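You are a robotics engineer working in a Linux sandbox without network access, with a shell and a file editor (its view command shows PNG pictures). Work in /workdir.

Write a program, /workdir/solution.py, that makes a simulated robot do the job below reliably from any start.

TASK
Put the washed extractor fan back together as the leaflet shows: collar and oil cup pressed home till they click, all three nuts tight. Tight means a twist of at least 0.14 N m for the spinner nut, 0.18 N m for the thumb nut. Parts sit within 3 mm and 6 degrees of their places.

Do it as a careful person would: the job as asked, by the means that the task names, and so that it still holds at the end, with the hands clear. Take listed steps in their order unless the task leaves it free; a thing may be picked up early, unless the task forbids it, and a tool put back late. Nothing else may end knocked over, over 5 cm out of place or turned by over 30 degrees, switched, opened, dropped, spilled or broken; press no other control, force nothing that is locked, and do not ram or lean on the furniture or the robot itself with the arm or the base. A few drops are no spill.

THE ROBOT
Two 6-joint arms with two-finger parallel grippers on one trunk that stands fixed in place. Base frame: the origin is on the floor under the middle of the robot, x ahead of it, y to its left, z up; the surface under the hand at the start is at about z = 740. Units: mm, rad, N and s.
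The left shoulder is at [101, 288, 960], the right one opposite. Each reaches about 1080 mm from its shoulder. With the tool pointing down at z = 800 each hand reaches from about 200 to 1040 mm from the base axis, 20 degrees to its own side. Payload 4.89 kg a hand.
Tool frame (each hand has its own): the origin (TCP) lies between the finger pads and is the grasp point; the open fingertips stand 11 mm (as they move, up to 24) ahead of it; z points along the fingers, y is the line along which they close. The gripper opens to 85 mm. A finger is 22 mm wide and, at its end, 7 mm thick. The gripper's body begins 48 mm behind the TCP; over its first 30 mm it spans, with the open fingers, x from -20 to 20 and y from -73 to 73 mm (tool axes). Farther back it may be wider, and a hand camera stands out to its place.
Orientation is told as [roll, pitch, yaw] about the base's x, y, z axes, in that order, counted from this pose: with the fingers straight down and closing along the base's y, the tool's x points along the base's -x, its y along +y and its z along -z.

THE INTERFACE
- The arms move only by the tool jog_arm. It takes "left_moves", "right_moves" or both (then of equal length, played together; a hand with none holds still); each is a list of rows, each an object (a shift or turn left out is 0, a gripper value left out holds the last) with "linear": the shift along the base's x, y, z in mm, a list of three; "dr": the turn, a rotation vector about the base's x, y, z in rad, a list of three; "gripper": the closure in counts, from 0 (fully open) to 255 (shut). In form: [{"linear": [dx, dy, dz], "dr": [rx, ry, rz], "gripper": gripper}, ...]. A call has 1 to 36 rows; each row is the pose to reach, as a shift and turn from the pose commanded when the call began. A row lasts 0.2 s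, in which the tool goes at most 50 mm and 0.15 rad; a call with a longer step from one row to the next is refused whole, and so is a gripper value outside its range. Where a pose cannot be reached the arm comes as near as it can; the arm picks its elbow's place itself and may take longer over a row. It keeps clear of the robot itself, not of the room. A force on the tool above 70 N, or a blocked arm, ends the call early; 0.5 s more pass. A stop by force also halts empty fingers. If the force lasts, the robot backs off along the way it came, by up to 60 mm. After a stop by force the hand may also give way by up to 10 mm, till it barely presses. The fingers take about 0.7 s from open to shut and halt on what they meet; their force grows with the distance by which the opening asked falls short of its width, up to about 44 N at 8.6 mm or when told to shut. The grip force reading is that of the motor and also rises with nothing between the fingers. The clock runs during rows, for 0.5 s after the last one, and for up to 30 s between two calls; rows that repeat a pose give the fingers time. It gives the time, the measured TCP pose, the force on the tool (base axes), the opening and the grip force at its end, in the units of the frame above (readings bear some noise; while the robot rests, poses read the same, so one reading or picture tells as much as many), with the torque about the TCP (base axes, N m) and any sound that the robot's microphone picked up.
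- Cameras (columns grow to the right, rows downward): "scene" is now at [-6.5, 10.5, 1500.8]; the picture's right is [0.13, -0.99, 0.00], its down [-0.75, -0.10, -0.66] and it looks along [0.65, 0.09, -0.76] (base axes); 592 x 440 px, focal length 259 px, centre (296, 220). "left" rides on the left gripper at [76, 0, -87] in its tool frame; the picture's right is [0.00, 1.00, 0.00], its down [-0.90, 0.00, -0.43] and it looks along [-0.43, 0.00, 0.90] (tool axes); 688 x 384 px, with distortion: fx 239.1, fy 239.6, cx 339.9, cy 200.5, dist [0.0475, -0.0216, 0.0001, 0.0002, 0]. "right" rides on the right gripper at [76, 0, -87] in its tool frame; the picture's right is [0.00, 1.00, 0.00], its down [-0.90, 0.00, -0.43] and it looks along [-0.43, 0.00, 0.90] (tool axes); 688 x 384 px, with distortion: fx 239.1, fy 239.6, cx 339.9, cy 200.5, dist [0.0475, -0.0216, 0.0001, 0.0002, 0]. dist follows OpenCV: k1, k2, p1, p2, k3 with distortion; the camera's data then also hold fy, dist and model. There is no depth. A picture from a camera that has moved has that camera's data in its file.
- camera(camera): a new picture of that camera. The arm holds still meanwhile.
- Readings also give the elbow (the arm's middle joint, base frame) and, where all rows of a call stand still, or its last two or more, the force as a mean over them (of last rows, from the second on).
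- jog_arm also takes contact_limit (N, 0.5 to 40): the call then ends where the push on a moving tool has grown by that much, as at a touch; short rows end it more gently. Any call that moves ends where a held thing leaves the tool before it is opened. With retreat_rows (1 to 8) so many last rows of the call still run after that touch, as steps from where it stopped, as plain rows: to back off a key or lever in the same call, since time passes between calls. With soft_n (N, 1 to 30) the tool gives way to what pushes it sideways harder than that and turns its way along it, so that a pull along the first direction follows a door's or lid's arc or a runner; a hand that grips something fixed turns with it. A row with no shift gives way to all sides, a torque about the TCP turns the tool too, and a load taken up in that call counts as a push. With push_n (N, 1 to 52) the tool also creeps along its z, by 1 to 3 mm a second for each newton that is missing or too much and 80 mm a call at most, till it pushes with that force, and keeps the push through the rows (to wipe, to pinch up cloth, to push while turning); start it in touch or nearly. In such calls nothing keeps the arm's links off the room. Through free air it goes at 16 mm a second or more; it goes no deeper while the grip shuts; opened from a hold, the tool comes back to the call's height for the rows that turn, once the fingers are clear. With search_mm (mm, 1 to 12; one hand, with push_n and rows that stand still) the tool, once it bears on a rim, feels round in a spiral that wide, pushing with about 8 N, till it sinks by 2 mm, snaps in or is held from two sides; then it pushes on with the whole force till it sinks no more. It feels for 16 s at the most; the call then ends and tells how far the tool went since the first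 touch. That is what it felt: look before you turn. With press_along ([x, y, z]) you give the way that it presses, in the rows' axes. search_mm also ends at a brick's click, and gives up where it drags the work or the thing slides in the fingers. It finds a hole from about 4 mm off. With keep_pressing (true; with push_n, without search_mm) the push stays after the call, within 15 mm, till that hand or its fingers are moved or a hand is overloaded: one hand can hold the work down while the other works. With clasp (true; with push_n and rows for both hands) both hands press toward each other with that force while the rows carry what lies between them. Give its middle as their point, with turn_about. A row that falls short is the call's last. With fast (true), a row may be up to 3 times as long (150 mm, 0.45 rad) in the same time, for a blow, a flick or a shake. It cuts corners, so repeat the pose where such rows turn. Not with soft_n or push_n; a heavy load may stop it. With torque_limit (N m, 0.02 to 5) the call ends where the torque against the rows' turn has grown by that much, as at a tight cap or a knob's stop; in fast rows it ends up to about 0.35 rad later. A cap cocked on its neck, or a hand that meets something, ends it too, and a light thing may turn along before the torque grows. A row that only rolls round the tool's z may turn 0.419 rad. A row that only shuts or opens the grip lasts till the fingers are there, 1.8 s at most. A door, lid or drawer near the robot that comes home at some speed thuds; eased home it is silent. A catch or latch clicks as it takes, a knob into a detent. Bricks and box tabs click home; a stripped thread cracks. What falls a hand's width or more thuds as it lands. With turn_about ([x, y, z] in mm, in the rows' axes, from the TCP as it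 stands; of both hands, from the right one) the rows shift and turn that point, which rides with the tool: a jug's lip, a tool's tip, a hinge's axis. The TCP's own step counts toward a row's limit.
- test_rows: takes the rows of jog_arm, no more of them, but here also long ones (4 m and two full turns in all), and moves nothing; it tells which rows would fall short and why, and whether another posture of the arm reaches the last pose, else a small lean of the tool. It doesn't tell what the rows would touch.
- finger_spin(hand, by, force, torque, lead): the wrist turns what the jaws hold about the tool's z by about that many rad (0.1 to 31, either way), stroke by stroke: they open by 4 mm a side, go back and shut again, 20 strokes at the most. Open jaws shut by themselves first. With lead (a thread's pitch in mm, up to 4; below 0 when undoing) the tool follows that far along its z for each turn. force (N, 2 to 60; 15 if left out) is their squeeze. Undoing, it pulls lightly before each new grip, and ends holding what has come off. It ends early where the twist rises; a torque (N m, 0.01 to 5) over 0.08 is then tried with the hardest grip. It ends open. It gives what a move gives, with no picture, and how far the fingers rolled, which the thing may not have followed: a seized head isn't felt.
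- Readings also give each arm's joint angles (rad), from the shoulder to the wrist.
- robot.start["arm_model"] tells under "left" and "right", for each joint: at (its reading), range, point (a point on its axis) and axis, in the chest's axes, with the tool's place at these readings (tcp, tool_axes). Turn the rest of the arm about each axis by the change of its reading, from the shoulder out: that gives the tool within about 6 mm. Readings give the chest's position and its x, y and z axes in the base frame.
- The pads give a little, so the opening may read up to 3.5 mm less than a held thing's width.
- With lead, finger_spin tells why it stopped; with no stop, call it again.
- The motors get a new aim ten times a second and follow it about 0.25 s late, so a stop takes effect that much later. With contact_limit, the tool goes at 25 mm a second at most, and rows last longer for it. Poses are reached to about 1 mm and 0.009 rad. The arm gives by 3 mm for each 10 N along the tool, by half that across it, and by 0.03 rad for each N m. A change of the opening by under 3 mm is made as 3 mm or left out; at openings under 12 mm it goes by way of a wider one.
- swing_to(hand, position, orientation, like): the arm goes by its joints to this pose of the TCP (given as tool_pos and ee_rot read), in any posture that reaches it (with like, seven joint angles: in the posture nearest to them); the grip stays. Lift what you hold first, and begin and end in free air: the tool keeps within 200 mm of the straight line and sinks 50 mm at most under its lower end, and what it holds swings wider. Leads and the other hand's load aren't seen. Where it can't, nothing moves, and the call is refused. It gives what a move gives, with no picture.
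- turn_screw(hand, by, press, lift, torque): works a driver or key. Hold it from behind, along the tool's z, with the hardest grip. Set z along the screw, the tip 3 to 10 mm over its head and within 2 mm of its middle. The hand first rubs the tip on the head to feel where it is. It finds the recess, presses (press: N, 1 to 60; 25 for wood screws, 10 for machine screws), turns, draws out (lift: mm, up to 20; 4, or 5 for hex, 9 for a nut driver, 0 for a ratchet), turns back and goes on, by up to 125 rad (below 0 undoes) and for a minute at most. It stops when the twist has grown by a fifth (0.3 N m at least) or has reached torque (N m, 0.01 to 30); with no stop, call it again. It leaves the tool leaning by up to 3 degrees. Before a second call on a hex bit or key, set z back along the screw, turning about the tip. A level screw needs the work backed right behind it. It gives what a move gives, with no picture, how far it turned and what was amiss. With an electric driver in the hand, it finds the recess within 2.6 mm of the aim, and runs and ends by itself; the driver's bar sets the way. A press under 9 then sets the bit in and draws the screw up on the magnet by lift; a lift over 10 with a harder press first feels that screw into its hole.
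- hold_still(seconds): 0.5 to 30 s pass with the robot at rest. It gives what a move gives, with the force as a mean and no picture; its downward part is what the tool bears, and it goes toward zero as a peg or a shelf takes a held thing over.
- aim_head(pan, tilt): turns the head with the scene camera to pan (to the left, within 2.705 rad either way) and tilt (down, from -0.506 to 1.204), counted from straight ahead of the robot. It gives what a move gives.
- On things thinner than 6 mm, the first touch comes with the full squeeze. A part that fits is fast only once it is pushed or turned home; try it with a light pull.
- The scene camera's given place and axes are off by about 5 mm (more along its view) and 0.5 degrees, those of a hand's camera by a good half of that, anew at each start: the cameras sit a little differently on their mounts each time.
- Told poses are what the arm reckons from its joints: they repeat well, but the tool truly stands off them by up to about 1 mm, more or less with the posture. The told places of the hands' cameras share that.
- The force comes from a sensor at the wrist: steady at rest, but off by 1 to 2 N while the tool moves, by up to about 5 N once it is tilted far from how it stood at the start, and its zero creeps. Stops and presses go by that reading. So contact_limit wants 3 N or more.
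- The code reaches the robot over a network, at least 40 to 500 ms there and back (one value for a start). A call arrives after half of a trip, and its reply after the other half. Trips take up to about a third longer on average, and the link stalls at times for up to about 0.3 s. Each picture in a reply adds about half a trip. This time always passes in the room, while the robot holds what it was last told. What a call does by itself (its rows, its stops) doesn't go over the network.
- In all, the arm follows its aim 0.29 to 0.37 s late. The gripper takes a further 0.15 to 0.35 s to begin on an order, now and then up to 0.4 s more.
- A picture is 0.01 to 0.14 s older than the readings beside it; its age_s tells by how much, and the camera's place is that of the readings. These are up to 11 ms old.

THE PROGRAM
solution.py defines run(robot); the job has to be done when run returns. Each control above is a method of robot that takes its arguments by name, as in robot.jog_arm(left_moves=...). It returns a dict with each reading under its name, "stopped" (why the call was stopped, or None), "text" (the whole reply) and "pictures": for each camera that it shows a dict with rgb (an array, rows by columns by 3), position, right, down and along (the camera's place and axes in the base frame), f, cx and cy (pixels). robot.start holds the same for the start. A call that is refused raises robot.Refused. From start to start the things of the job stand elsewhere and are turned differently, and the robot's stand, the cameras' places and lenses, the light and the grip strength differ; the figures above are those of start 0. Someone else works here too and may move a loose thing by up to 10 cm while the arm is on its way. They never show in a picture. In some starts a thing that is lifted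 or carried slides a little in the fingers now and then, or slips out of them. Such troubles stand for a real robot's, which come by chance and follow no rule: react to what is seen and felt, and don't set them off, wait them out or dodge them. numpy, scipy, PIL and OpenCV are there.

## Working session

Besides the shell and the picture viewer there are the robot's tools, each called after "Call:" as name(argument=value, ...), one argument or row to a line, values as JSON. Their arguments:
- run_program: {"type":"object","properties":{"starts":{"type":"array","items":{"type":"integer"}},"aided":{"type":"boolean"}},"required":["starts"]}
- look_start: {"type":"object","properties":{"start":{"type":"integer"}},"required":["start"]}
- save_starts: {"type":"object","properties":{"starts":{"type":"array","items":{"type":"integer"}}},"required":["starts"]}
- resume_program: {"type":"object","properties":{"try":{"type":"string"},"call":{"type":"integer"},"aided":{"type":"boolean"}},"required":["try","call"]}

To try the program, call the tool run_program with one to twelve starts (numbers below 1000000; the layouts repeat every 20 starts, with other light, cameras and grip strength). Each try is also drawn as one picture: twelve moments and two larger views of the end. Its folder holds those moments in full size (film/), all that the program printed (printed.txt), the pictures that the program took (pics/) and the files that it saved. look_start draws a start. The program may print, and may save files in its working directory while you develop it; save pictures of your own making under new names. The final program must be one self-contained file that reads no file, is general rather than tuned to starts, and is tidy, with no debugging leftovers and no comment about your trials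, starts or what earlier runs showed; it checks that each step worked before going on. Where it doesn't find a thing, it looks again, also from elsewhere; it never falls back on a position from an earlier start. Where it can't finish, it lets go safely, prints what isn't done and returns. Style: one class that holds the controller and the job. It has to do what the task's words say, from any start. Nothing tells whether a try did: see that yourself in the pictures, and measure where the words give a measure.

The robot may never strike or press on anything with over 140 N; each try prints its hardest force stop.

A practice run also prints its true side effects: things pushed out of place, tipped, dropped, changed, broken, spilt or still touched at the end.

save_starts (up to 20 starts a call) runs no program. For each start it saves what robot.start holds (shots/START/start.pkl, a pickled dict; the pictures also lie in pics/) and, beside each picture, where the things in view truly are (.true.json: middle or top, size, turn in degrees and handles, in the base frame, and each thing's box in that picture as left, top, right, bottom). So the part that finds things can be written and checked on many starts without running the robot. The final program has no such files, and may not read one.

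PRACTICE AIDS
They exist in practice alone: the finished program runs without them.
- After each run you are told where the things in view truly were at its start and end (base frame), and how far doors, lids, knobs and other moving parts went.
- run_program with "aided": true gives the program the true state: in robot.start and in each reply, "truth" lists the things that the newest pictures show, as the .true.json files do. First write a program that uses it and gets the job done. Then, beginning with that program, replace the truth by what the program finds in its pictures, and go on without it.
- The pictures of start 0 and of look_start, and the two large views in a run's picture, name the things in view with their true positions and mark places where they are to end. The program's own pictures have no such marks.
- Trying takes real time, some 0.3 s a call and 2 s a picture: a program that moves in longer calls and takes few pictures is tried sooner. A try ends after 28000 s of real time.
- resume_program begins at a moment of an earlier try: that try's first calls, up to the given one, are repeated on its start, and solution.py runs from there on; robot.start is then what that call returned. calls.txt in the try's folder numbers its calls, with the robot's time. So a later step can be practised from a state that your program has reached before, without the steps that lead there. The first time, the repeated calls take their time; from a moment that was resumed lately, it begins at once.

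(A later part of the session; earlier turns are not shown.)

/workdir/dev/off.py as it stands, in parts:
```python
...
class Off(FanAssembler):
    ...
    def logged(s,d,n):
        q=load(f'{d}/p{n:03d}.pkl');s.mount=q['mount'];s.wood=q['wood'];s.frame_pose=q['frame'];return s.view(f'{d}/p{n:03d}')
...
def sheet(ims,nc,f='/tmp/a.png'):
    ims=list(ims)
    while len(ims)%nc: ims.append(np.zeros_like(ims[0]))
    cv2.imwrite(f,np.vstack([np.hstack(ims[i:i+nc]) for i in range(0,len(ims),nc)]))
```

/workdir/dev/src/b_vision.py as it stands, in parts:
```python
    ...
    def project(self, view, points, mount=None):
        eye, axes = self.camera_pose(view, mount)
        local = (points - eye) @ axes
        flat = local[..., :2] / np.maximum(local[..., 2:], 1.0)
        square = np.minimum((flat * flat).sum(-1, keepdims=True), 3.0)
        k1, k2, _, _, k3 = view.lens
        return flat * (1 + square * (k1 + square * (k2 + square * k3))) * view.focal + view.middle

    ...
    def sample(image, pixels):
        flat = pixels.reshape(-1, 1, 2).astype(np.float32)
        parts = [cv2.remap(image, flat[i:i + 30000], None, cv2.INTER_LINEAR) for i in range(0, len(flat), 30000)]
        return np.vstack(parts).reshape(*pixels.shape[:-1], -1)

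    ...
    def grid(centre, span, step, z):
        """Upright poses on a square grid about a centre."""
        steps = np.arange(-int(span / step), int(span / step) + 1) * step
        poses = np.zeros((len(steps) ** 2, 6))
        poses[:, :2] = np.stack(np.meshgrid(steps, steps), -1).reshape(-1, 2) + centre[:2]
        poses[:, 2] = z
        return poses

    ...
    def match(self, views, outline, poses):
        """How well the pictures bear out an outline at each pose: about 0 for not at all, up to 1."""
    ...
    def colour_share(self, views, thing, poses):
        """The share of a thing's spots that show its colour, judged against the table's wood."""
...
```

Call:
run_program(
  starts=[2,3,6,7,8,9],
  aided=true,
)

```text
start 2: the program ran to its end; ended at 962 s after 348 calls; force stops 0; side effects: none; picture: runs/018_start2/film.png
truly, at the start (base frame, mm): fan frame middle [596.0, 95.0, 785.0], turned -85.0 degrees; fan propeller middle [663.0, -196.0, 756.0], turned -33.0 degrees; fan guard middle [719.0, 361.0, 774.0], turned -83.0 degrees; shaft collar middle [758.0, -29.0, 746.0], turned -107.0 degrees; spinner nut middle [426.0, 89.0, 753.0], turned -75.0 degrees; oil cup middle [404.0, -274.0, 755.0], turned -36.0 degrees; thumb nut middle [464.0, 290.0, 750.0], turned 90.0 degrees; thumb nut middle [362.0, 75.0, 750.0], turned 41.0 degrees; brass nut middle [507.0, 560.0, 749.0], turned -90.0 degrees; brass nut middle [587.0, 560.0, 749.0], turned -90.0 degrees; cross bar middle [547.0, 630.0, 748.0], turned 0.0 degrees; radish round middle [422.0, 746.0, 757.0], turned -90.0 degrees
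truly, at the end (base frame, mm): fan frame middle [595.0, 96.0, 785.0], turned -85.0 degrees; fan propeller middle [597.0, 97.0, 802.0], turned -36.0 degrees; fan guard middle [595.0, 96.0, 834.0], turned -85.0 degrees; spinner nut middle [595.0, 96.0, 831.0], turned -67.0 degrees; oil cup middle [516.0, 1.0, 815.0], turned -44.0 degrees; thumb nut middle [693.0, 15.0, 815.0], turned 53.0 degrees; thumb nut middle [497.0, 177.0, 815.0], turned 24.0 degrees; omelette dish middle [512.0, -525.0, 758.0], turned 110.0 degrees; brass nut middle [507.0, 560.0, 749.0], turned -90.0 degrees; chestnut dish middle [512.0, -440.0, 758.0], turned -50.0 degrees; fish cake dish middle [512.0, -610.0, 758.0], turned 30.0 degrees; roe dish middle [597.0, -525.0, 758.0], turned -130.0 degrees; brass nut middle [587.0, 560.0, 749.0], turned -90.0 degrees; lotus root dish middle [597.0, -440.0, 758.0], turned -170.0 degrees; cross bar middle [547.0, 630.0, 748.0], turned 0.0 degrees; bean dish middle [597.0, -610.0, 758.0], turned -90.0 degrees
EVENT 68 125.0 None stopped in row 5 (right hand): the held thing left the tool; the commanded pose  [596.7, 94.6, 810.4]
Mishap: the fingers missed the propeller.

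start 3: the program ran to its end; ended at 1043 s after 313 calls; force stops 0; side effects: none; picture: runs/018_start3/film.png
truly, at the start (base frame, mm): fan frame middle [635.0, 54.0, 785.0], turned -80.0 degrees; fan propeller middle [603.0, -262.0, 756.0], turned -29.0 degrees; fan guard middle [751.0, 409.0, 774.0], turned 74.0 degrees; shaft collar middle [428.0, 38.0, 746.0], turned -123.0 degrees; spinner nut middle [429.0, -258.0, 753.0], turned -85.0 degrees; oil cup middle [422.0, 107.0, 755.0], turned -148.0 degrees; thumb nut middle [327.0, 113.0, 750.0], turned 16.0 degrees; thumb nut middle [390.0, 281.0, 750.0], turned 69.0 degrees; brass nut middle [587.0, 560.0, 749.0], turned -90.0 degrees; brass nut middle [507.0, 560.0, 749.0], turned -90.0 degrees; chestnut dish middle [512.0, -440.0, 758.0], turned -50.0 degrees; lotus root dish middle [597.0, -440.0, 758.0], turned -170.0 degrees; leaflet middle [891.0, -13.0, 873.0], turned -87.0 degrees; prawn dish middle [682.0, -440.0, 758.0], turned 70.0 degrees; cross bar middle [547.0, 630.0, 748.0], turned 0.0 degrees
truly, at the end (base frame, mm): fan frame middle [634.0, 55.0, 785.0], turned -80.0 degrees; fan propeller middle [636.0, 57.0, 802.0], turned -29.0 degrees; fan guard middle [634.0, 55.0, 834.0], turned 100.0 degrees; spinner nut middle [634.0, 55.0, 831.0], turned -78.0 degrees; oil cup middle [564.0, -47.0, 815.0], turned -145.0 degrees; thumb nut middle [530.0, 127.0, 815.0], turned 0.0 degrees; thumb nut middle [739.0, -18.0, 815.0], turned 47.0 degrees; omelette dish middle [512.0, -525.0, 758.0], turned 110.0 degrees; brass nut middle [507.0, 560.0, 749.0], turned -90.0 degrees; chestnut dish middle [512.0, -440.0, 758.0], turned -50.0 degrees; fish cake dish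 middle [512.0, -610.0, 758.0], turned 30.0 degrees; roe dish middle [597.0, -525.0, 758.0], turned -130.0 degrees; brass nut middle [587.0, 560.0, 749.0], turned -90.0 degrees; lotus root dish middle [597.0, -440.0, 758.0], turned -170.0 degrees; bean dish middle [597.0, -610.0, 758.0], turned -90.0 degrees; cross bar middle [547.0, 630.0, 748.0], turned 0.0 degrees

start 6: the program ran to its end; ended at 985 s after 311 calls; force stops 0; side effects: none; picture: runs/018_start6/film.png
truly, at the start (base frame, mm): fan frame middle [726.0, -33.0, 785.0], turned -90.0 degrees; fan propeller middle [745.0, -282.0, 756.0], turned -91.0 degrees; fan guard middle [516.0, 233.0, 774.0], turned 89.0 degrees; shaft collar middle [547.0, -322.0, 746.0], turned 40.0 degrees; spinner nut middle [627.0, -236.0, 753.0], turned 167.0 degrees; oil cup middle [448.0, -301.0, 755.0], turned 112.0 degrees; thumb nut middle [466.0, 41.0, 750.0], turned -72.0 degrees; thumb nut middle [525.0, -34.0, 750.0], turned 110.0 degrees; lotus root dish middle [697.0, -540.0, 758.0], turned -170.0 degrees; chestnut dish middle [612.0, -540.0, 758.0], turned -50.0 degrees; prawn dish middle [782.0, -540.0, 758.0], turned 70.0 degrees; brass nut middle [607.0, 460.0, 749.0], turned -90.0 degrees; roe dish middle [697.0, -625.0, 758.0], turned -130.0 degrees; omelette dish middle [612.0, -625.0, 758.0], turned 110.0 degrees; leaflet middle [996.0, -96.0, 873.0], turned -91.0 degrees; pea dish middle [782.0, -625.0, 758.0], turned -10.0 degrees
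truly, at the end (base frame, mm): fan frame middle [726.0, -33.0, 785.0], turned -90.0 degrees; fan propeller middle [729.0, -33.0, 802.0], turned -91.0 degrees; fan guard middle [726.0, -32.0, 834.0], turned 89.0 degrees; spinner nut middle [726.0, -33.0, 831.0], turned 175.0 degrees; oil cup middle [638.0, -119.0, 815.0], turned 103.0 degrees; thumb nut middle [815.0, -123.0, 815.0], turned -97.0 degrees; thumb nut middle [637.0, 58.0, 815.0], turned 93.0 degrees; chestnut dish middle [612.0, -540.0, 758.0], turned -50.0 degrees; radish round middle [522.0, 646.0, 757.0], turned -90.0 degrees; brass nut middle [607.0, 460.0, 749.0], turned -90.0 degrees; omelette dish middle [612.0, -625.0, 758.0], turned 110.0 degrees; cross bar middle [647.0, 530.0, 748.0], turned 0.0 degrees; lotus root dish middle [697.0, -540.0, 758.0], turned -170.0 degrees; small cutting board middle [522.0, 720.0, 743.0], turned -90.0 degrees; brass nut middle [687.0, 460.0, 749.0], turned -90.0 degrees; fish cake dish middle [612.0, -710.0, 758.0], turned 30.0 degrees
EVENT 63 140.5 None stopped in row 5 (right hand): the held thing left the tool; the commanded pose  [727.1, -33.3, 810.2]
EVENT 178 473.3 None stopped in row 12 (right hand): the held thing left the tool; the commanded pose [640.5, -119.2, 854.2]

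start 7: the program ran to its end; ended at 1024 s after 309 calls; force stops 0; side effects: none; picture: runs/018_start7/film.png
truly, at the start (base frame, mm): fan frame middle [604.0, 42.0, 785.0], turned -89.0 degrees; fan propeller middle [654.0, -240.0, 756.0], turned 171.0 degrees; fan guard middle [517.0, 310.0, 774.0], turned -110.0 degrees; shaft collar middle [391.0, -190.0, 746.0], turned 15.0 degrees; spinner nut middle [535.0, -167.0, 753.0], turned 88.0 degrees; oil cup middle [418.0, -23.0, 755.0], turned 87.0 degrees; thumb nut middle [442.0, -104.0, 750.0], turned 30.0 degrees; thumb nut middle [564.0, -109.0, 750.0], turned -163.0 degrees; lotus root dish middle [597.0, -440.0, 758.0], turned -170.0 degrees; chestnut dish middle [512.0, -440.0, 758.0], turned -50.0 degrees; prawn dish middle [682.0, -440.0, 758.0], turned 70.0 degrees; leaflet middle [881.0, -7.0, 873.0], turned -93.0 degrees; roe dish middle [597.0, -525.0, 758.0], turned -130.0 degrees; omelette dish middle [512.0, -525.0, 758.0], turned 110.0 degrees; pea dish middle [682.0, -525.0, 758.0], turned -10.0 degrees; brass nut middle [587.0, 560.0, 749.0], turned -90.0 degrees
truly, at the end (base frame, mm): fan frame middle [603.0, 43.0, 785.0], turned -89.0 degrees; fan propeller middle [602.0, 41.0, 802.0], turned 170.0 degrees; fan guard middle [602.0, 43.0, 834.0], turned -89.0 degrees; spinner nut middle [603.0, 43.0, 831.0], turned 95.0 degrees; oil cup middle [517.0, -45.0, 815.0], turned 86.0 degrees; thumb nut middle [694.0, -46.0, 815.0], turned 12.0 degrees; thumb nut middle [512.0, 132.0, 815.0], turned 107.0 degrees; omelette dish middle [512.0, -525.0, 758.0], turned 110.0 degrees; brass nut middle [507.0, 560.0, 749.0], turned -90.0 degrees; chestnut dish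 middle [512.0, -440.0, 758.0], turned -50.0 degrees; fish cake dish middle [512.0, -610.0, 758.0], turned 30.0 degrees; roe dish middle [597.0, -525.0, 758.0], turned -130.0 degrees; brass nut middle [587.0, 560.0, 749.0], turned -90.0 degrees; lotus root dish middle [597.0, -440.0, 758.0], turned -170.0 degrees; cross bar middle [547.0, 630.0, 748.0], turned 0.0 degrees; bean dish middle [597.0, -610.0, 758.0], turned -90.0 degrees

start 8: the program ran to its end; ended at 1265 s after 429 calls; force stops 0; side effects: none; picture: runs/018_start8/film.png
truly, at the start (base frame, mm): fan frame middle [530.0, -108.0, 785.0], turned 170.0 degrees; fan propeller middle [682.0, -348.0, 756.0], turned -94.0 degrees; fan guard middle [725.0, 223.0, 774.0], turned -80.0 degrees; shaft collar middle [352.0, -220.0, 746.0], turned 24.0 degrees; spinner nut middle [495.0, -335.0, 753.0], turned 80.0 degrees; oil cup middle [699.0, -227.0, 755.0], turned 139.0 degrees; thumb nut middle [725.0, -1.0, 750.0], turned -32.0 degrees; thumb nut middle [664.0, 67.0, 750.0], turned -10.0 degrees; brass nut middle [507.0, 410.0, 749.0], turned -90.0 degrees; brass nut middle [587.0, 410.0, 749.0], turned -90.0 degrees
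truly, at the end (base frame, mm): fan frame middle [529.0, -108.0, 785.0], turned 170.0 degrees; fan propeller middle [531.0, -109.0, 802.0], turned -94.0 degrees; fan guard middle [529.0, -107.0, 834.0], turned -10.0 degrees; spinner nut middle [529.0, -108.0, 831.0], turned 87.0 degrees; oil cup middle [458.0, -7.0, 815.0], turned 157.0 degrees; thumb nut middle [633.0, -34.0, 815.0], turned -64.0 degrees; thumb nut middle [425.0, -181.0, 815.0], turned -33.0 degrees; chestnut dish middle [512.0, -590.0, 758.0], turned -50.0 degrees; radish round middle [422.0, 596.0, 757.0], turned -90.0 degrees; cross bar middle [547.0, 480.0, 748.0], turned 0.0 degrees; brass nut middle [507.0, 410.0, 749.0], turned -90.0 degrees; lotus root dish middle [597.0, -590.0, 758.0], turned -170.0 degrees; omelette dish middle [512.0, -675.0, 758.0], turned 110.0 degrees; press tub middle [547.0, 670.0, 799.0], turned -90.0 degrees; brass nut middle [587.0, 410.0, 749.0], turned -90.0 degrees; small cutting board middle [422.0, 670.0, 743.0], turned -90.0 degrees

start 9: the program ran to its end; ended at 1980 s after 989 calls; force stops 0; side effects: none; picture: runs/018_start9/film.png
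truly, at the start (base frame, mm): fan frame middle [723.0, 23.0, 785.0], turned -91.0 degrees; fan propeller middle [779.0, -202.0, 756.0], turned -62.0 degrees; fan guard middle [784.0, 288.0, 774.0], turned -10.0 degrees; shaft collar middle [529.0, 79.0, 746.0], turned 11.0 degrees; spinner nut middle [575.0, -135.0, 753.0], turned 112.0 degrees; oil cup middle [583.0, -229.0, 755.0], turned 34.0 degrees; thumb nut middle [575.0, 6.0, 750.0], turned 176.0 degrees; thumb nut middle [578.0, 182.0, 750.0], turned -64.0 degrees; chestnut dish middle [612.0, -490.0, 758.0], turned -50.0 degrees; brass nut middle [607.0, 510.0, 749.0], turned -90.0 degrees; lotus root dish middle [697.0, -490.0, 758.0], turned -170.0 degrees; leaflet middle [995.0, -78.0, 873.0], turned -88.0 degrees; brass nut middle [687.0, 510.0, 749.0], turned -90.0 degrees; prawn dish middle [782.0, -490.0, 758.0], turned 70.0 degrees
truly, at the end (base frame, mm): fan frame middle [723.0, 23.0, 785.0], turned -91.0 degrees; fan propeller middle [726.0, 24.0, 802.0], turned -62.0 degrees; fan guard middle [722.0, 23.0, 834.0], turned -91.0 degrees; spinner nut middle [723.0, 23.0, 831.0], turned 116.0 degrees; oil cup middle [634.0, -63.0, 815.0], turned 30.0 degrees; thumb nut middle [811.0, -69.0, 815.0], turned 146.0 degrees; thumb nut middle [568.0, 166.0, 754.0], turned -34.0 degrees; chestnut dish middle [612.0, -490.0, 758.0], turned -50.0 degrees; brass nut middle [607.0, 510.0, 749.0], turned -90.0 degrees; omelette dish middle [612.0, -575.0, 758.0], turned 110.0 degrees; radish round middle [522.0, 696.0, 757.0], turned -90.0 degrees; cross bar middle [647.0, 580.0, 748.0], turned 0.0 degrees; fish cake dish middle [612.0, -660.0, 758.0], turned 30.0 degrees; brass nut middle [687.0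, 510.0, 749.0], turned -90.0 degrees; lotus root dish middle [697.0, -490.0, 758.0], turned -170.0 degrees; roe dish middle [697.0, -575.0, 758.0], turned -130.0 degrees
EVENT 66 136.0 None stopped in row 4 (right hand): the held thing left the tool; the commanded pose  [724.2, 24.5, 810.6]
EVENT 259 570.9 None stopped in row 5 (right hand): the held thing left the tool; the commanded pose  [579.0, 182.7, 905.2]
Mishap: stopped in row 5 (right hand): the held thing left the tool; the commanded pose is now the measured one.
Mishap: the thumb nut was not found.
Mishap: the thumb nut was not found.
Mishap: the thumb nut was not found.
Mishap: the thumb nut was not found.
Mishap: the thumb nut was not found.
Stopped: the thumb nut could not be put on. Not done: thumb nut
```

```bash
cd /workdir/runs; grep -A16 "lower r (collar" 018_start2/log.txt | cut -c1-200; echo ...; grep -B12 "missed" 018_start2/log.txt | head -14| cut -c1-200; echo; grep -A12 "take r (thumb nut) -> True" 018_start9/log.txt | tail -13| cut -c1-230; sed -n '/^25[5-9] /p;/^26[0-2] /p' 018_start9/all.txt | cut -c1-220; echo; grep -E "spot|take|list_g" 018_start8/log.txt | cut -c1-200 | head -40
```

```text
   #62 p18 t113 lower r (collar) -> None foot 35.7
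      #66 jog_arm t120 {'contact_limit': 4} [596.9, 94.8, 811.5] [0.0, 0.002, 0.002] F [0.4, -0.3, 1.8] w 15.2 stopped in row 9 (right hand): touch None 
      #67 jog_arm t124 {'push_n': 32} [596.7, 95.1, 810.3] [0.0, -0.005, 0.003] F [-7.7, -4.9, 35.3] w 12.8 None snap 
      #68 jog_arm t125 {'push_n': 2} [596.7, 94.6, 810.4] [0.0, -0.002, 0.003] F [0.4, -0.3, 1.4] w 15.2 stopped in row 5 (right hand): the held thing left the tool None 
   #69 p18 t126 press_home r (collar) -> None 
   #74 p19 t133 seen_on r (collar) -> [597.1  93.7 775.    0.    0.    0. ] DBG (0.64 [-1.  1.  1.] 0.64 1.00) TRUTH [([596.0, 95.0, 780.0], 0)]
   #74 p19 t133 install r (collar) -> None 
   #79 p20 t136 measure_frame r (right) -> None [597.   93.6 740.    0.    0.  275.7] err [ 1.  -1.4]
NEG
   #82 p21 t139 seen_on r (propeller) -> None DBG (0.00 [-1. -1.  0.] 0.18 0.00) TRUTH [([663.0, -196.0, 756.0], 0)]
   #87 p22 t142 measure_frame r (right) -> None [597.1  93.6 740.    0.    0.  275.7] err [ 1.1 -1.4]
   #90 p23 t146 refine r (view propeller) -> [ 662.5 -199.6  740.     0.     0.     0. ] s 0.61 fr 0.75 in [  -0.7    0.2 -170. ] err [-0.5 -3.6  0. ] yaw 33.0 tilt 0
   #90 p23 t146 spot r (propeller) -> [ 662.5 -199.6  740.     0.     0.     0. ]  TRUTH [([663.0, -196.0, 756.0], 0)]
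   #91 p23 t146 grip_yaw r (propeller) -> 0.00 
   #94 p24 t151 refine r (view propeller) -> [ 664.3 -192.   740.     0.     0.     0. ] s 0.28 fr 0.00 in [  1.3   7.5 -65.9] err [-23.7 -56.    0. ] yaw 36.0 tilt 0
      #95 jog_arm t154 {'contact_limit': 6} [663.6, -191.3, 783.7] [0.002, -0.001, 0.005] F [0.4, -0.5, 0.9] w 58.4 None None 
   #96 p25 t154 refine r (view propeller) -> [ 658.8 -187.5  740.     0.     0.     0. ] s 0.30 fr 0.00 in [ -5.4   4.8 -43.6] err [-29.2 -51.5   0. ] yaw 36.0 tilt 0
...
   #74 p19 t133 seen_on r (collar) -> [597.1  93.7 775.    0.    0.    0. ] DBG (0.64 [-1.  1.  1.] 0.64 1.00) TRUTH [([596.0, 95.0, 780.0], 0)]
   #74 p19 t133 install r (collar) -> None 
   #79 p20 t136 measure_frame r (right) -> None [597.   93.6 740.    0.    0.  275.7] err [ 1.  -1.4]
NEG
   #82 p21 t139 seen_on r (propeller) -> None DBG (0.00 [-1. -1.  0.] 0.18 0.00) TRUTH [([663.0, -196.0, 756.0], 0)]
   #87 p22 t142 measure_frame r (right) -> None [597.1  93.6 740.    0.    0.  275.7] err [ 1.1 -1.4]
   #90 p23 t146 refine r (view propeller) -> [ 662.5 -199.6  740.     0.     0.     0. ] s 0.61 fr 0.75 in [  -0.7    0.2 -170. ] err [-0.5 -3.6  0. ] yaw 33.0 tilt 0
   #90 p23 t146 spot r (propeller) -> [ 662.5 -199.6  740.     0.     0.     0. ]  TRUTH [([663.0, -196.0, 756.0], 0)]
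   #91 p23 t146 grip_yaw r (propeller) -> 0.00 
   #94 p24 t151 refine r (view propeller) -> [ 664.3 -192.   740.     0.     0.     0. ] s 0.28 fr 0.00 in [  1.3   7.5 -65.9] err [-23.7 -56.    0. ] yaw 36.0 tilt 0
      #95 jog_arm t154 {'contact_limit': 6} [663.6, -191.3, 783.7] [0.002, -0.001, 0.005] F [0.4, -0.5, 0.9] w 58.4 None None 
   #96 p25 t154 refine r (view propeller) -> [ 658.8 -187.5  740.     0.     0.     0. ] s 0.30 fr 0.00 in [ -5.4   4.8 -43.6] err [-29.2 -51.5   0. ] yaw 36.0 tilt 0
   #98 p25 take (propeller [ 662.5 -199.6  740.     0.     0.     0. ]) RAISED the fingers missed the propeller
   #98 p25 fetch (propeller [0. 0.]) RAISED the fingers missed the propeller

   #302 p73 t622 take r (thumb nut) -> True 
   #303 p73 t622 fetch r (thumb nut) -> None 
   #308 p74 t630 refine r (view thumb nut) -> [813.4 -66.  824.    0.    0.    0. ] s 0.32 fr 0.75 in [  0.2   0.4 -27.5] err [1.4 1.  0. ] yaw 4.0 tilt 0
   #310 p75 t632 refine r (view thumb nut) -> [812.8 -66.7 824.1   0.    0.    0. ] s 0.31 fr 0.72 in [  0.1   0.4 -27.5] err [1.8 1.3 0.1] yaw 4.0 tilt 0
   #310 p75 t632 line_up r (thumb nut) -> None 
      #311 jog_arm t636 {'contact_limit': 4} [811.6, -68.4, 840.0] [0.0, -0.003, 0.0] F [-0.4, -0.8, 0.3] w 26.7 stopped in row 10 (right hand): touch None 
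   #311 p75 t636 lower r (thumb nut) -> None foot 72.8
      #312 jog_arm t637 {'push_n': 5} [811.6, -68.4, 840.0] [0.0, -0.003, 0.0] F [-1.0, -1.4, 4.2] w 26.7 None None 
      #313 finger_spin t703 {'by': 31, 'force': 15, 'torque': 0.27, 'lead': 1.25} [810.8, -68.6, 837.9] [0.009, -0.011, -2.44] F [0.5, -1.1, 0.2] w 40.0 None None 18.151
      #314 finger_spin t768 {'by': 31, 'force': 15, 'torque': 0.27, 'lead': 1.25} [811.5, -67.9, 835.6] [0.011, -0.013, -2.433] F [-0.4, -0.2, 0.5] w 40.9 None None 15.708
      #315 finger_spin t804 {'by': 31, 'force': 15, 'torque': 0.27, 'lead': 1.25} [811.1, -68.3, 835.2] [-0.003, 0.007, 0.735] F [0.1, -0.1, 0.0] w 40.3 the twist at the wrist rose to the torque asked for None 3.962
   #315 p75 t804 tighten r (thumb nut) -> None foot 68.0
   #320 p76 t812 seen_on r (thumb nut) -> [812.5 -66.9 807.5   0.    0.    0. ] DBG (0.54 [-1.  0.  3.] 0.54 1.00) TRUTH [([811.0, -69.0, 815.0], 0), ([568.0, 166.0, 754.0], 90)]
256 jog_arm {}  [ 0.8 -0.3 -0.3] 566.7 right [579.4, 183.2, 767.7] [0.0, 0.0, 0.0] [-0.1, -1.1, 0.7] [0.19, -0.02, 0.02] 45.0 None None
257 jog_arm {}  [] 569.0 right [579.3, 183.1, 767.8] [0.0, 0.0, 0.0] [-0.2, -1.6, 0.4] [0.24, -0.03, 0.02] 27.3 None None
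259 jog_arm {}  [  0.    0.  137.4] 570.9 right [579.0, 182.7, 905.2] [0.002, -0.002, 0.0] [-0.1, -0.9, 1.3] [0.15, -0.02, -0.01] 0.0 stopped in row 5 (right hand): the held thing left the tool; the commanded pose is now
260 jog_arm {}  [] 572.7 right [578.9, 183.0, 904.9] [0.0, 0.0, 0.0] [-0.4, 0.2, 0.7] [-0.01, -0.05, 0.01] 42.8 None None
261 jog_arm {}  [0.  0.  4.8] 574.0 right [578.9, 183.0, 910.2] [0.0, 0.0, 0.0] [0.3, -0.8, -0.8] [0.15, 0.06, 0.0] 42.8 None None

   #28 p10 t65 list_guesses r () -> None collar[[352.0, -220.0], [665.0, 68.0], [725.0, 0.0]] propeller[[652.0, -335.0]] spinner nut[[495.0, -335.0]] oil cup[[698.0, -228.0]] guard[[725.0, 222.0]] thu
   #41 p14 t102 spot r (collar) -> [ 351.9 -221.4  740.     0.     0.     0. ]  TRUTH [([352.0, -220.0, 746.0], 0)]
   #49 p16 t115 take r (collar) -> True 
   #82 p22 t172 spot r (propeller) -> None  TRUTH [([682.0, -348.0, 756.0], 0)]
   #94 p26 t194 list_guesses r () -> None propeller[[640.0, -352.0]]
   #104 p28 t217 spot r (propeller) -> None  TRUTH [([682.0, -348.0, 756.0], 0)]
   #120 p34 t248 list_guesses r () -> None propeller[[540.0, 440.0], [542.0, 518.0]]
   #130 p36 t275 spot l (propeller) -> None  TRUTH [([682.0, -348.0, 756.0], 0)]
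   #138 p38 t290 spot l (propeller) -> None  TRUTH [([682.0, -348.0, 756.0], 0)]
   #147 p42 t307 list_guesses r () -> None propeller[[652.0, -335.0]]
   #157 p44 t329 spot r (propeller) -> None  TRUTH [([682.0, -348.0, 756.0], 0)]
   #169 p48 t351 list_guesses r () -> None propeller[[680.0, -388.0], [625.0, -360.0]]
   #179 p50 t374 spot r (propeller) -> [ 678.8 -348.6  740.     0.     0.     0. ]  TRUTH [([682.0, -348.0, 756.0], 0)]
   #187 p52 t387 take r (propeller) -> True 
   #213 p58 t427 spot r (spinner nut) -> [ 494.5 -335.7  740.     0.     0.     0. ]  TRUTH [([495.0, -335.0, 753.0], 0)]
   #221 p60 t441 take r (spinner nut) -> True 
   #253 p67 t653 spot r (oil cup) -> [ 698.9 -227.9  740.     0.     0.     0. ]  TRUTH [([699.0, -227.0, 755.0], 0)]
   #257 p68 t658 take r (oil cup) -> False 
   #266 p70 t671 spot r (oil cup) -> [ 641.5 -284.4  740.     0.     0.     0. ]  TRUTH [([643.0, -283.0, 755.0], 0)]
   #274 p72 t684 take r (oil cup) -> True 
   #309 p78 t746 spot l (guard) -> [724.9 222.4 740.    0.    0.  100.1]  TRUTH [([725.0, 223.0, 774.0], 0)]
   #317 p80 t760 take l (guard) -> True 
   #352 p89 t813 spot r (thumb nut) -> [663.5  66.2 740.    0.    0.    0. ]  TRUTH [([725.0, -1.0, 750.0], 0), ([664.0, 67.0, 750.0], 0)]
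   #360 p91 t826 take r (thumb nut) -> True 
   #401 p100 t1050 spot r (thumb nut) -> [725.   -1.9 740.    0.    0.    0. ]  TRUTH [([725.0, -1.0, 750.0], 0), ([425.0, -181.0, 815.0], 0)]
   #409 p102 t1063 take r (thumb nut) -> True 
```

```bash
cd /workdir/runs; grep -h "seen_on" 018_start*/log.txt | sed -E 's/^ *#[0-9]+ p[0-9]+ t[0-9]+ seen_on . //; s/TRUTH.*//; s/-> \[.*\] DBG/POS/; s/\[[^]]*\]//' | sort | uniq | awk '{printf "%s | ", $0} NR%3==0{print ""}'
```

```text
(collar) -> None DBG (0.14  0.14 1.00)  | (collar) -> None DBG (0.15  0.15 1.00)  | (collar) -> None DBG (0.19  0.19 0.83)  | 
(collar) -> None DBG (0.19  0.19 1.00)  | (collar) -> None DBG (0.22  0.22 0.83)  | (collar) -> None DBG (0.25  0.25 0.83)  | 
(collar) POS (0.62  0.62 1.00)  | (collar) POS (0.63  0.63 1.00)  | (collar) POS (0.64  0.64 1.00)  | 
(collar) POS (0.66  0.66 1.00)  | (guard) -> None DBG (0.12  0.12 0.33)  | (guard) -> None DBG (0.15  0.15 0.33)  | 
(guard) -> None DBG (0.16  0.16 0.33)  | (guard) -> None DBG (0.18  0.18 0.33)  | (guard) -> None DBG (0.19  0.19 0.33)  | 
(guard) POS (0.85  0.85 1.00)  | (guard) POS (0.86  0.86 1.00)  | (guard) POS (0.87  0.87 1.00)  | 
(guard) POS (0.89  0.89 1.00)  | (guard) POS (0.90  0.90 1.00)  | (oil cup) -> None DBG (0.00  0.22 0.00)  | 
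(oil cup) -> None DBG (0.00  0.23 0.00)  | (oil cup) -> None DBG (0.00  0.24 0.00)  | (oil cup) -> None DBG (0.00  0.25 0.00)  | 
(oil cup) POS (0.70  0.70 1.00)  | (oil cup) POS (0.71  0.71 1.00)  | (oil cup) POS (0.72  0.72 1.00)  | 
(oil cup) POS (0.73  0.73 1.00)  | (oil cup) POS (0.75  0.75 1.00)  | (propeller) -> None DBG (0.00  0.14 0.00)  | 
(propeller) -> None DBG (0.00  0.16 0.00)  | (propeller) -> None DBG (0.00  0.18 0.00)  | (propeller) -> None DBG (0.00  0.21 0.00)  | 
(propeller) POS (0.53  0.53 1.00)  | (propeller) POS (0.54  0.54 0.97)  | (propeller) POS (0.56  0.56 0.93)  | 
(propeller) POS (0.59  0.59 0.86)  | (propeller) POS (0.59  0.59 0.96)  | (propeller) POS (0.60  0.60 0.75)  | 
(spinner nut) -> None DBG (0.00  0.14 0.17)  | (spinner nut) -> None DBG (0.00  0.16 0.00)  | (spinner nut) -> None DBG (0.00  0.16 0.17)  | 
(spinner nut) -> None DBG (0.00  0.19 0.00)  | (spinner nut) -> None DBG (0.00  0.20 0.00)  | (spinner nut) POS (0.67  0.67 1.00)  | 
(spinner nut) POS (0.71  0.71 1.00)  | (spinner nut) POS (0.72  0.72 1.00)  | (spinner nut) POS (0.73  0.73 1.00)  | 
(thumb nut) -> None DBG (0.00  0.18 0.00)  | (thumb nut) -> None DBG (0.00  0.23 0.17)  | (thumb nut) -> None DBG (0.00  0.25 0.00)  | 
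(thumb nut) -> None DBG (0.00  0.25 0.17)  | (thumb nut) -> None DBG (0.00  0.26 0.00)  | (thumb nut) -> None DBG (0.00  0.27 0.17)  | 
(thumb nut) -> None DBG (0.00  0.30 0.17)  | (thumb nut) -> None DBG (0.00  0.32 0.17)  | (thumb nut) -> None DBG (0.00  0.33 0.17)  | 
(thumb nut) -> None DBG (0.00  0.34 0.17)  | (thumb nut) -> None DBG (0.00  0.35 0.17)  | (thumb nut) -> None DBG (0.00  0.36 0.17)  | 
(thumb nut) -> None DBG (0.18  0.35 0.33)  | (thumb nut) -> None DBG (0.27  0.28 0.50)  | (thumb nut) POS (0.33  0.33 0.33)  | 
(thumb nut) POS (0.34  0.34 0.33)  | (thumb nut) POS (0.45  0.45 1.00)  | (thumb nut) POS (0.46  0.46 1.00)  | 
(thumb nut) POS (0.47  0.47 1.00)  | (thumb nut) POS (0.48  0.48 1.00)  | (thumb nut) POS (0.49  0.49 1.00)  | 
(thumb nut) POS (0.50  0.50 1.00)  | (thumb nut) POS (0.52  0.52 1.00)  | (thumb nut) POS (0.53  0.53 1.00)  | 
(thumb nut) POS (0.54  0.54 1.00)  | 
```

```bash
cd /workdir/dev; grep -h -B2 -A2 "left the tool" ../runs/01[01]_*/printed.txt | cut -c1-220 | head -20; grep -E "spot r \(thumb" ../runs/018_start9/log.txt | cut -c1-170 | head -5; cat > t13.py <<'E'
from off import *
o=Off();ims=[]
for d,n in (('018_start8',22),('018_start8',50),('018_start9',70),('018_start2',24)):
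    v=o.logged('../runs/'+d,n);ims.append(v.rgb[::-1,::-1,::-1])
    if d[-1]=='8':
        G=o.grid(np.array([678.8,-348.6]),2,1,740.);print(o.match([v],o.propeller.outline,G).max(),o.colour_share([v],o.propeller,G).max(),o.wood)
        pts=o.propeller.spots+[678.8,-348.6,740];print((o.sample(v.smooth,o.project(v,pts))-o.wood['right'])@[1,0,-1])
sheet(ims,2)
E
python t13.py
```

```text
STOP stopped in row 7 (left hand): the held thing left the tool; the commanded pose is now the measured one 35.9 [529.4, 78.6, 870.0] 0.0
heard thud 35.9
LOST shaft collar back {'name': 'shaft collar', 'centre': [548.0, 73.0, 746.0], 'size': [28.0, 28.0, 12.0], 'yaw': 14.0, 'tilt': 0, 'foot_top_z': [740.0, 752.0]}
   #249 p61 t557 spot r (thumb nut) -> [579.5 184.2 740.    0.    0.    0. ]  TRUTH [([575.0, 6.0, 750.0], 0), ([578.0, 182.0, 750.0], 0)]
   #287 p69 t603 spot r (thumb nut) -> None  TRUTH [([575.0, 6.0, 750.0], 0), ([568.0, 166.0, 754.0], 90)]
   #294 p71 t610 spot r (thumb nut) -> [575.9   7.5 740.    0.    0.    0. ]  TRUTH [([575.0, 6.0, 750.0], 0), ([568.0, 166.0, 754.0], 90)]
   #882 p254 t1786 spot r (thumb nut) -> None  TRUTH [([811.0, -69.0, 815.0], 0), ([568.0, 166.0, 754.0], 90)]
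0.5433606122721351 0.5 {'left': array([5.41, 5.31, 5.06], dtype=float32), 'right': array([5.28, 5.24, 5.02], dtype=float32)}
[ 0.06  0.08  0.12  0.14  0.15  0.12  0.07  0.06 -0.01 -0.06  0.4   0.79  0.72  0.4   0.25  0.66  0.72  0.7   0.09  1.02  0.97  1.    0.03  0.99  0.78  0.68  0.58 -0.14 -0.01  0.02]
0.5783552236209384 0.6 {'left': array([5.41, 5.31, 5.06], dtype=float32), 'right': array([5.28, 5.24, 5.02], dtype=float32)}
[ 0.19  0.26  0.38  0.42  0.38  0.29  0.21  0.17  0.01 -0.06  0.64  0.77  0.55  0.34  0.12  0.91  0.9   0.92  0.04  0.54  0.86  0.94 -0.06  1.12  0.91  0.8   0.7  -0.09  0.04  0.04]
```

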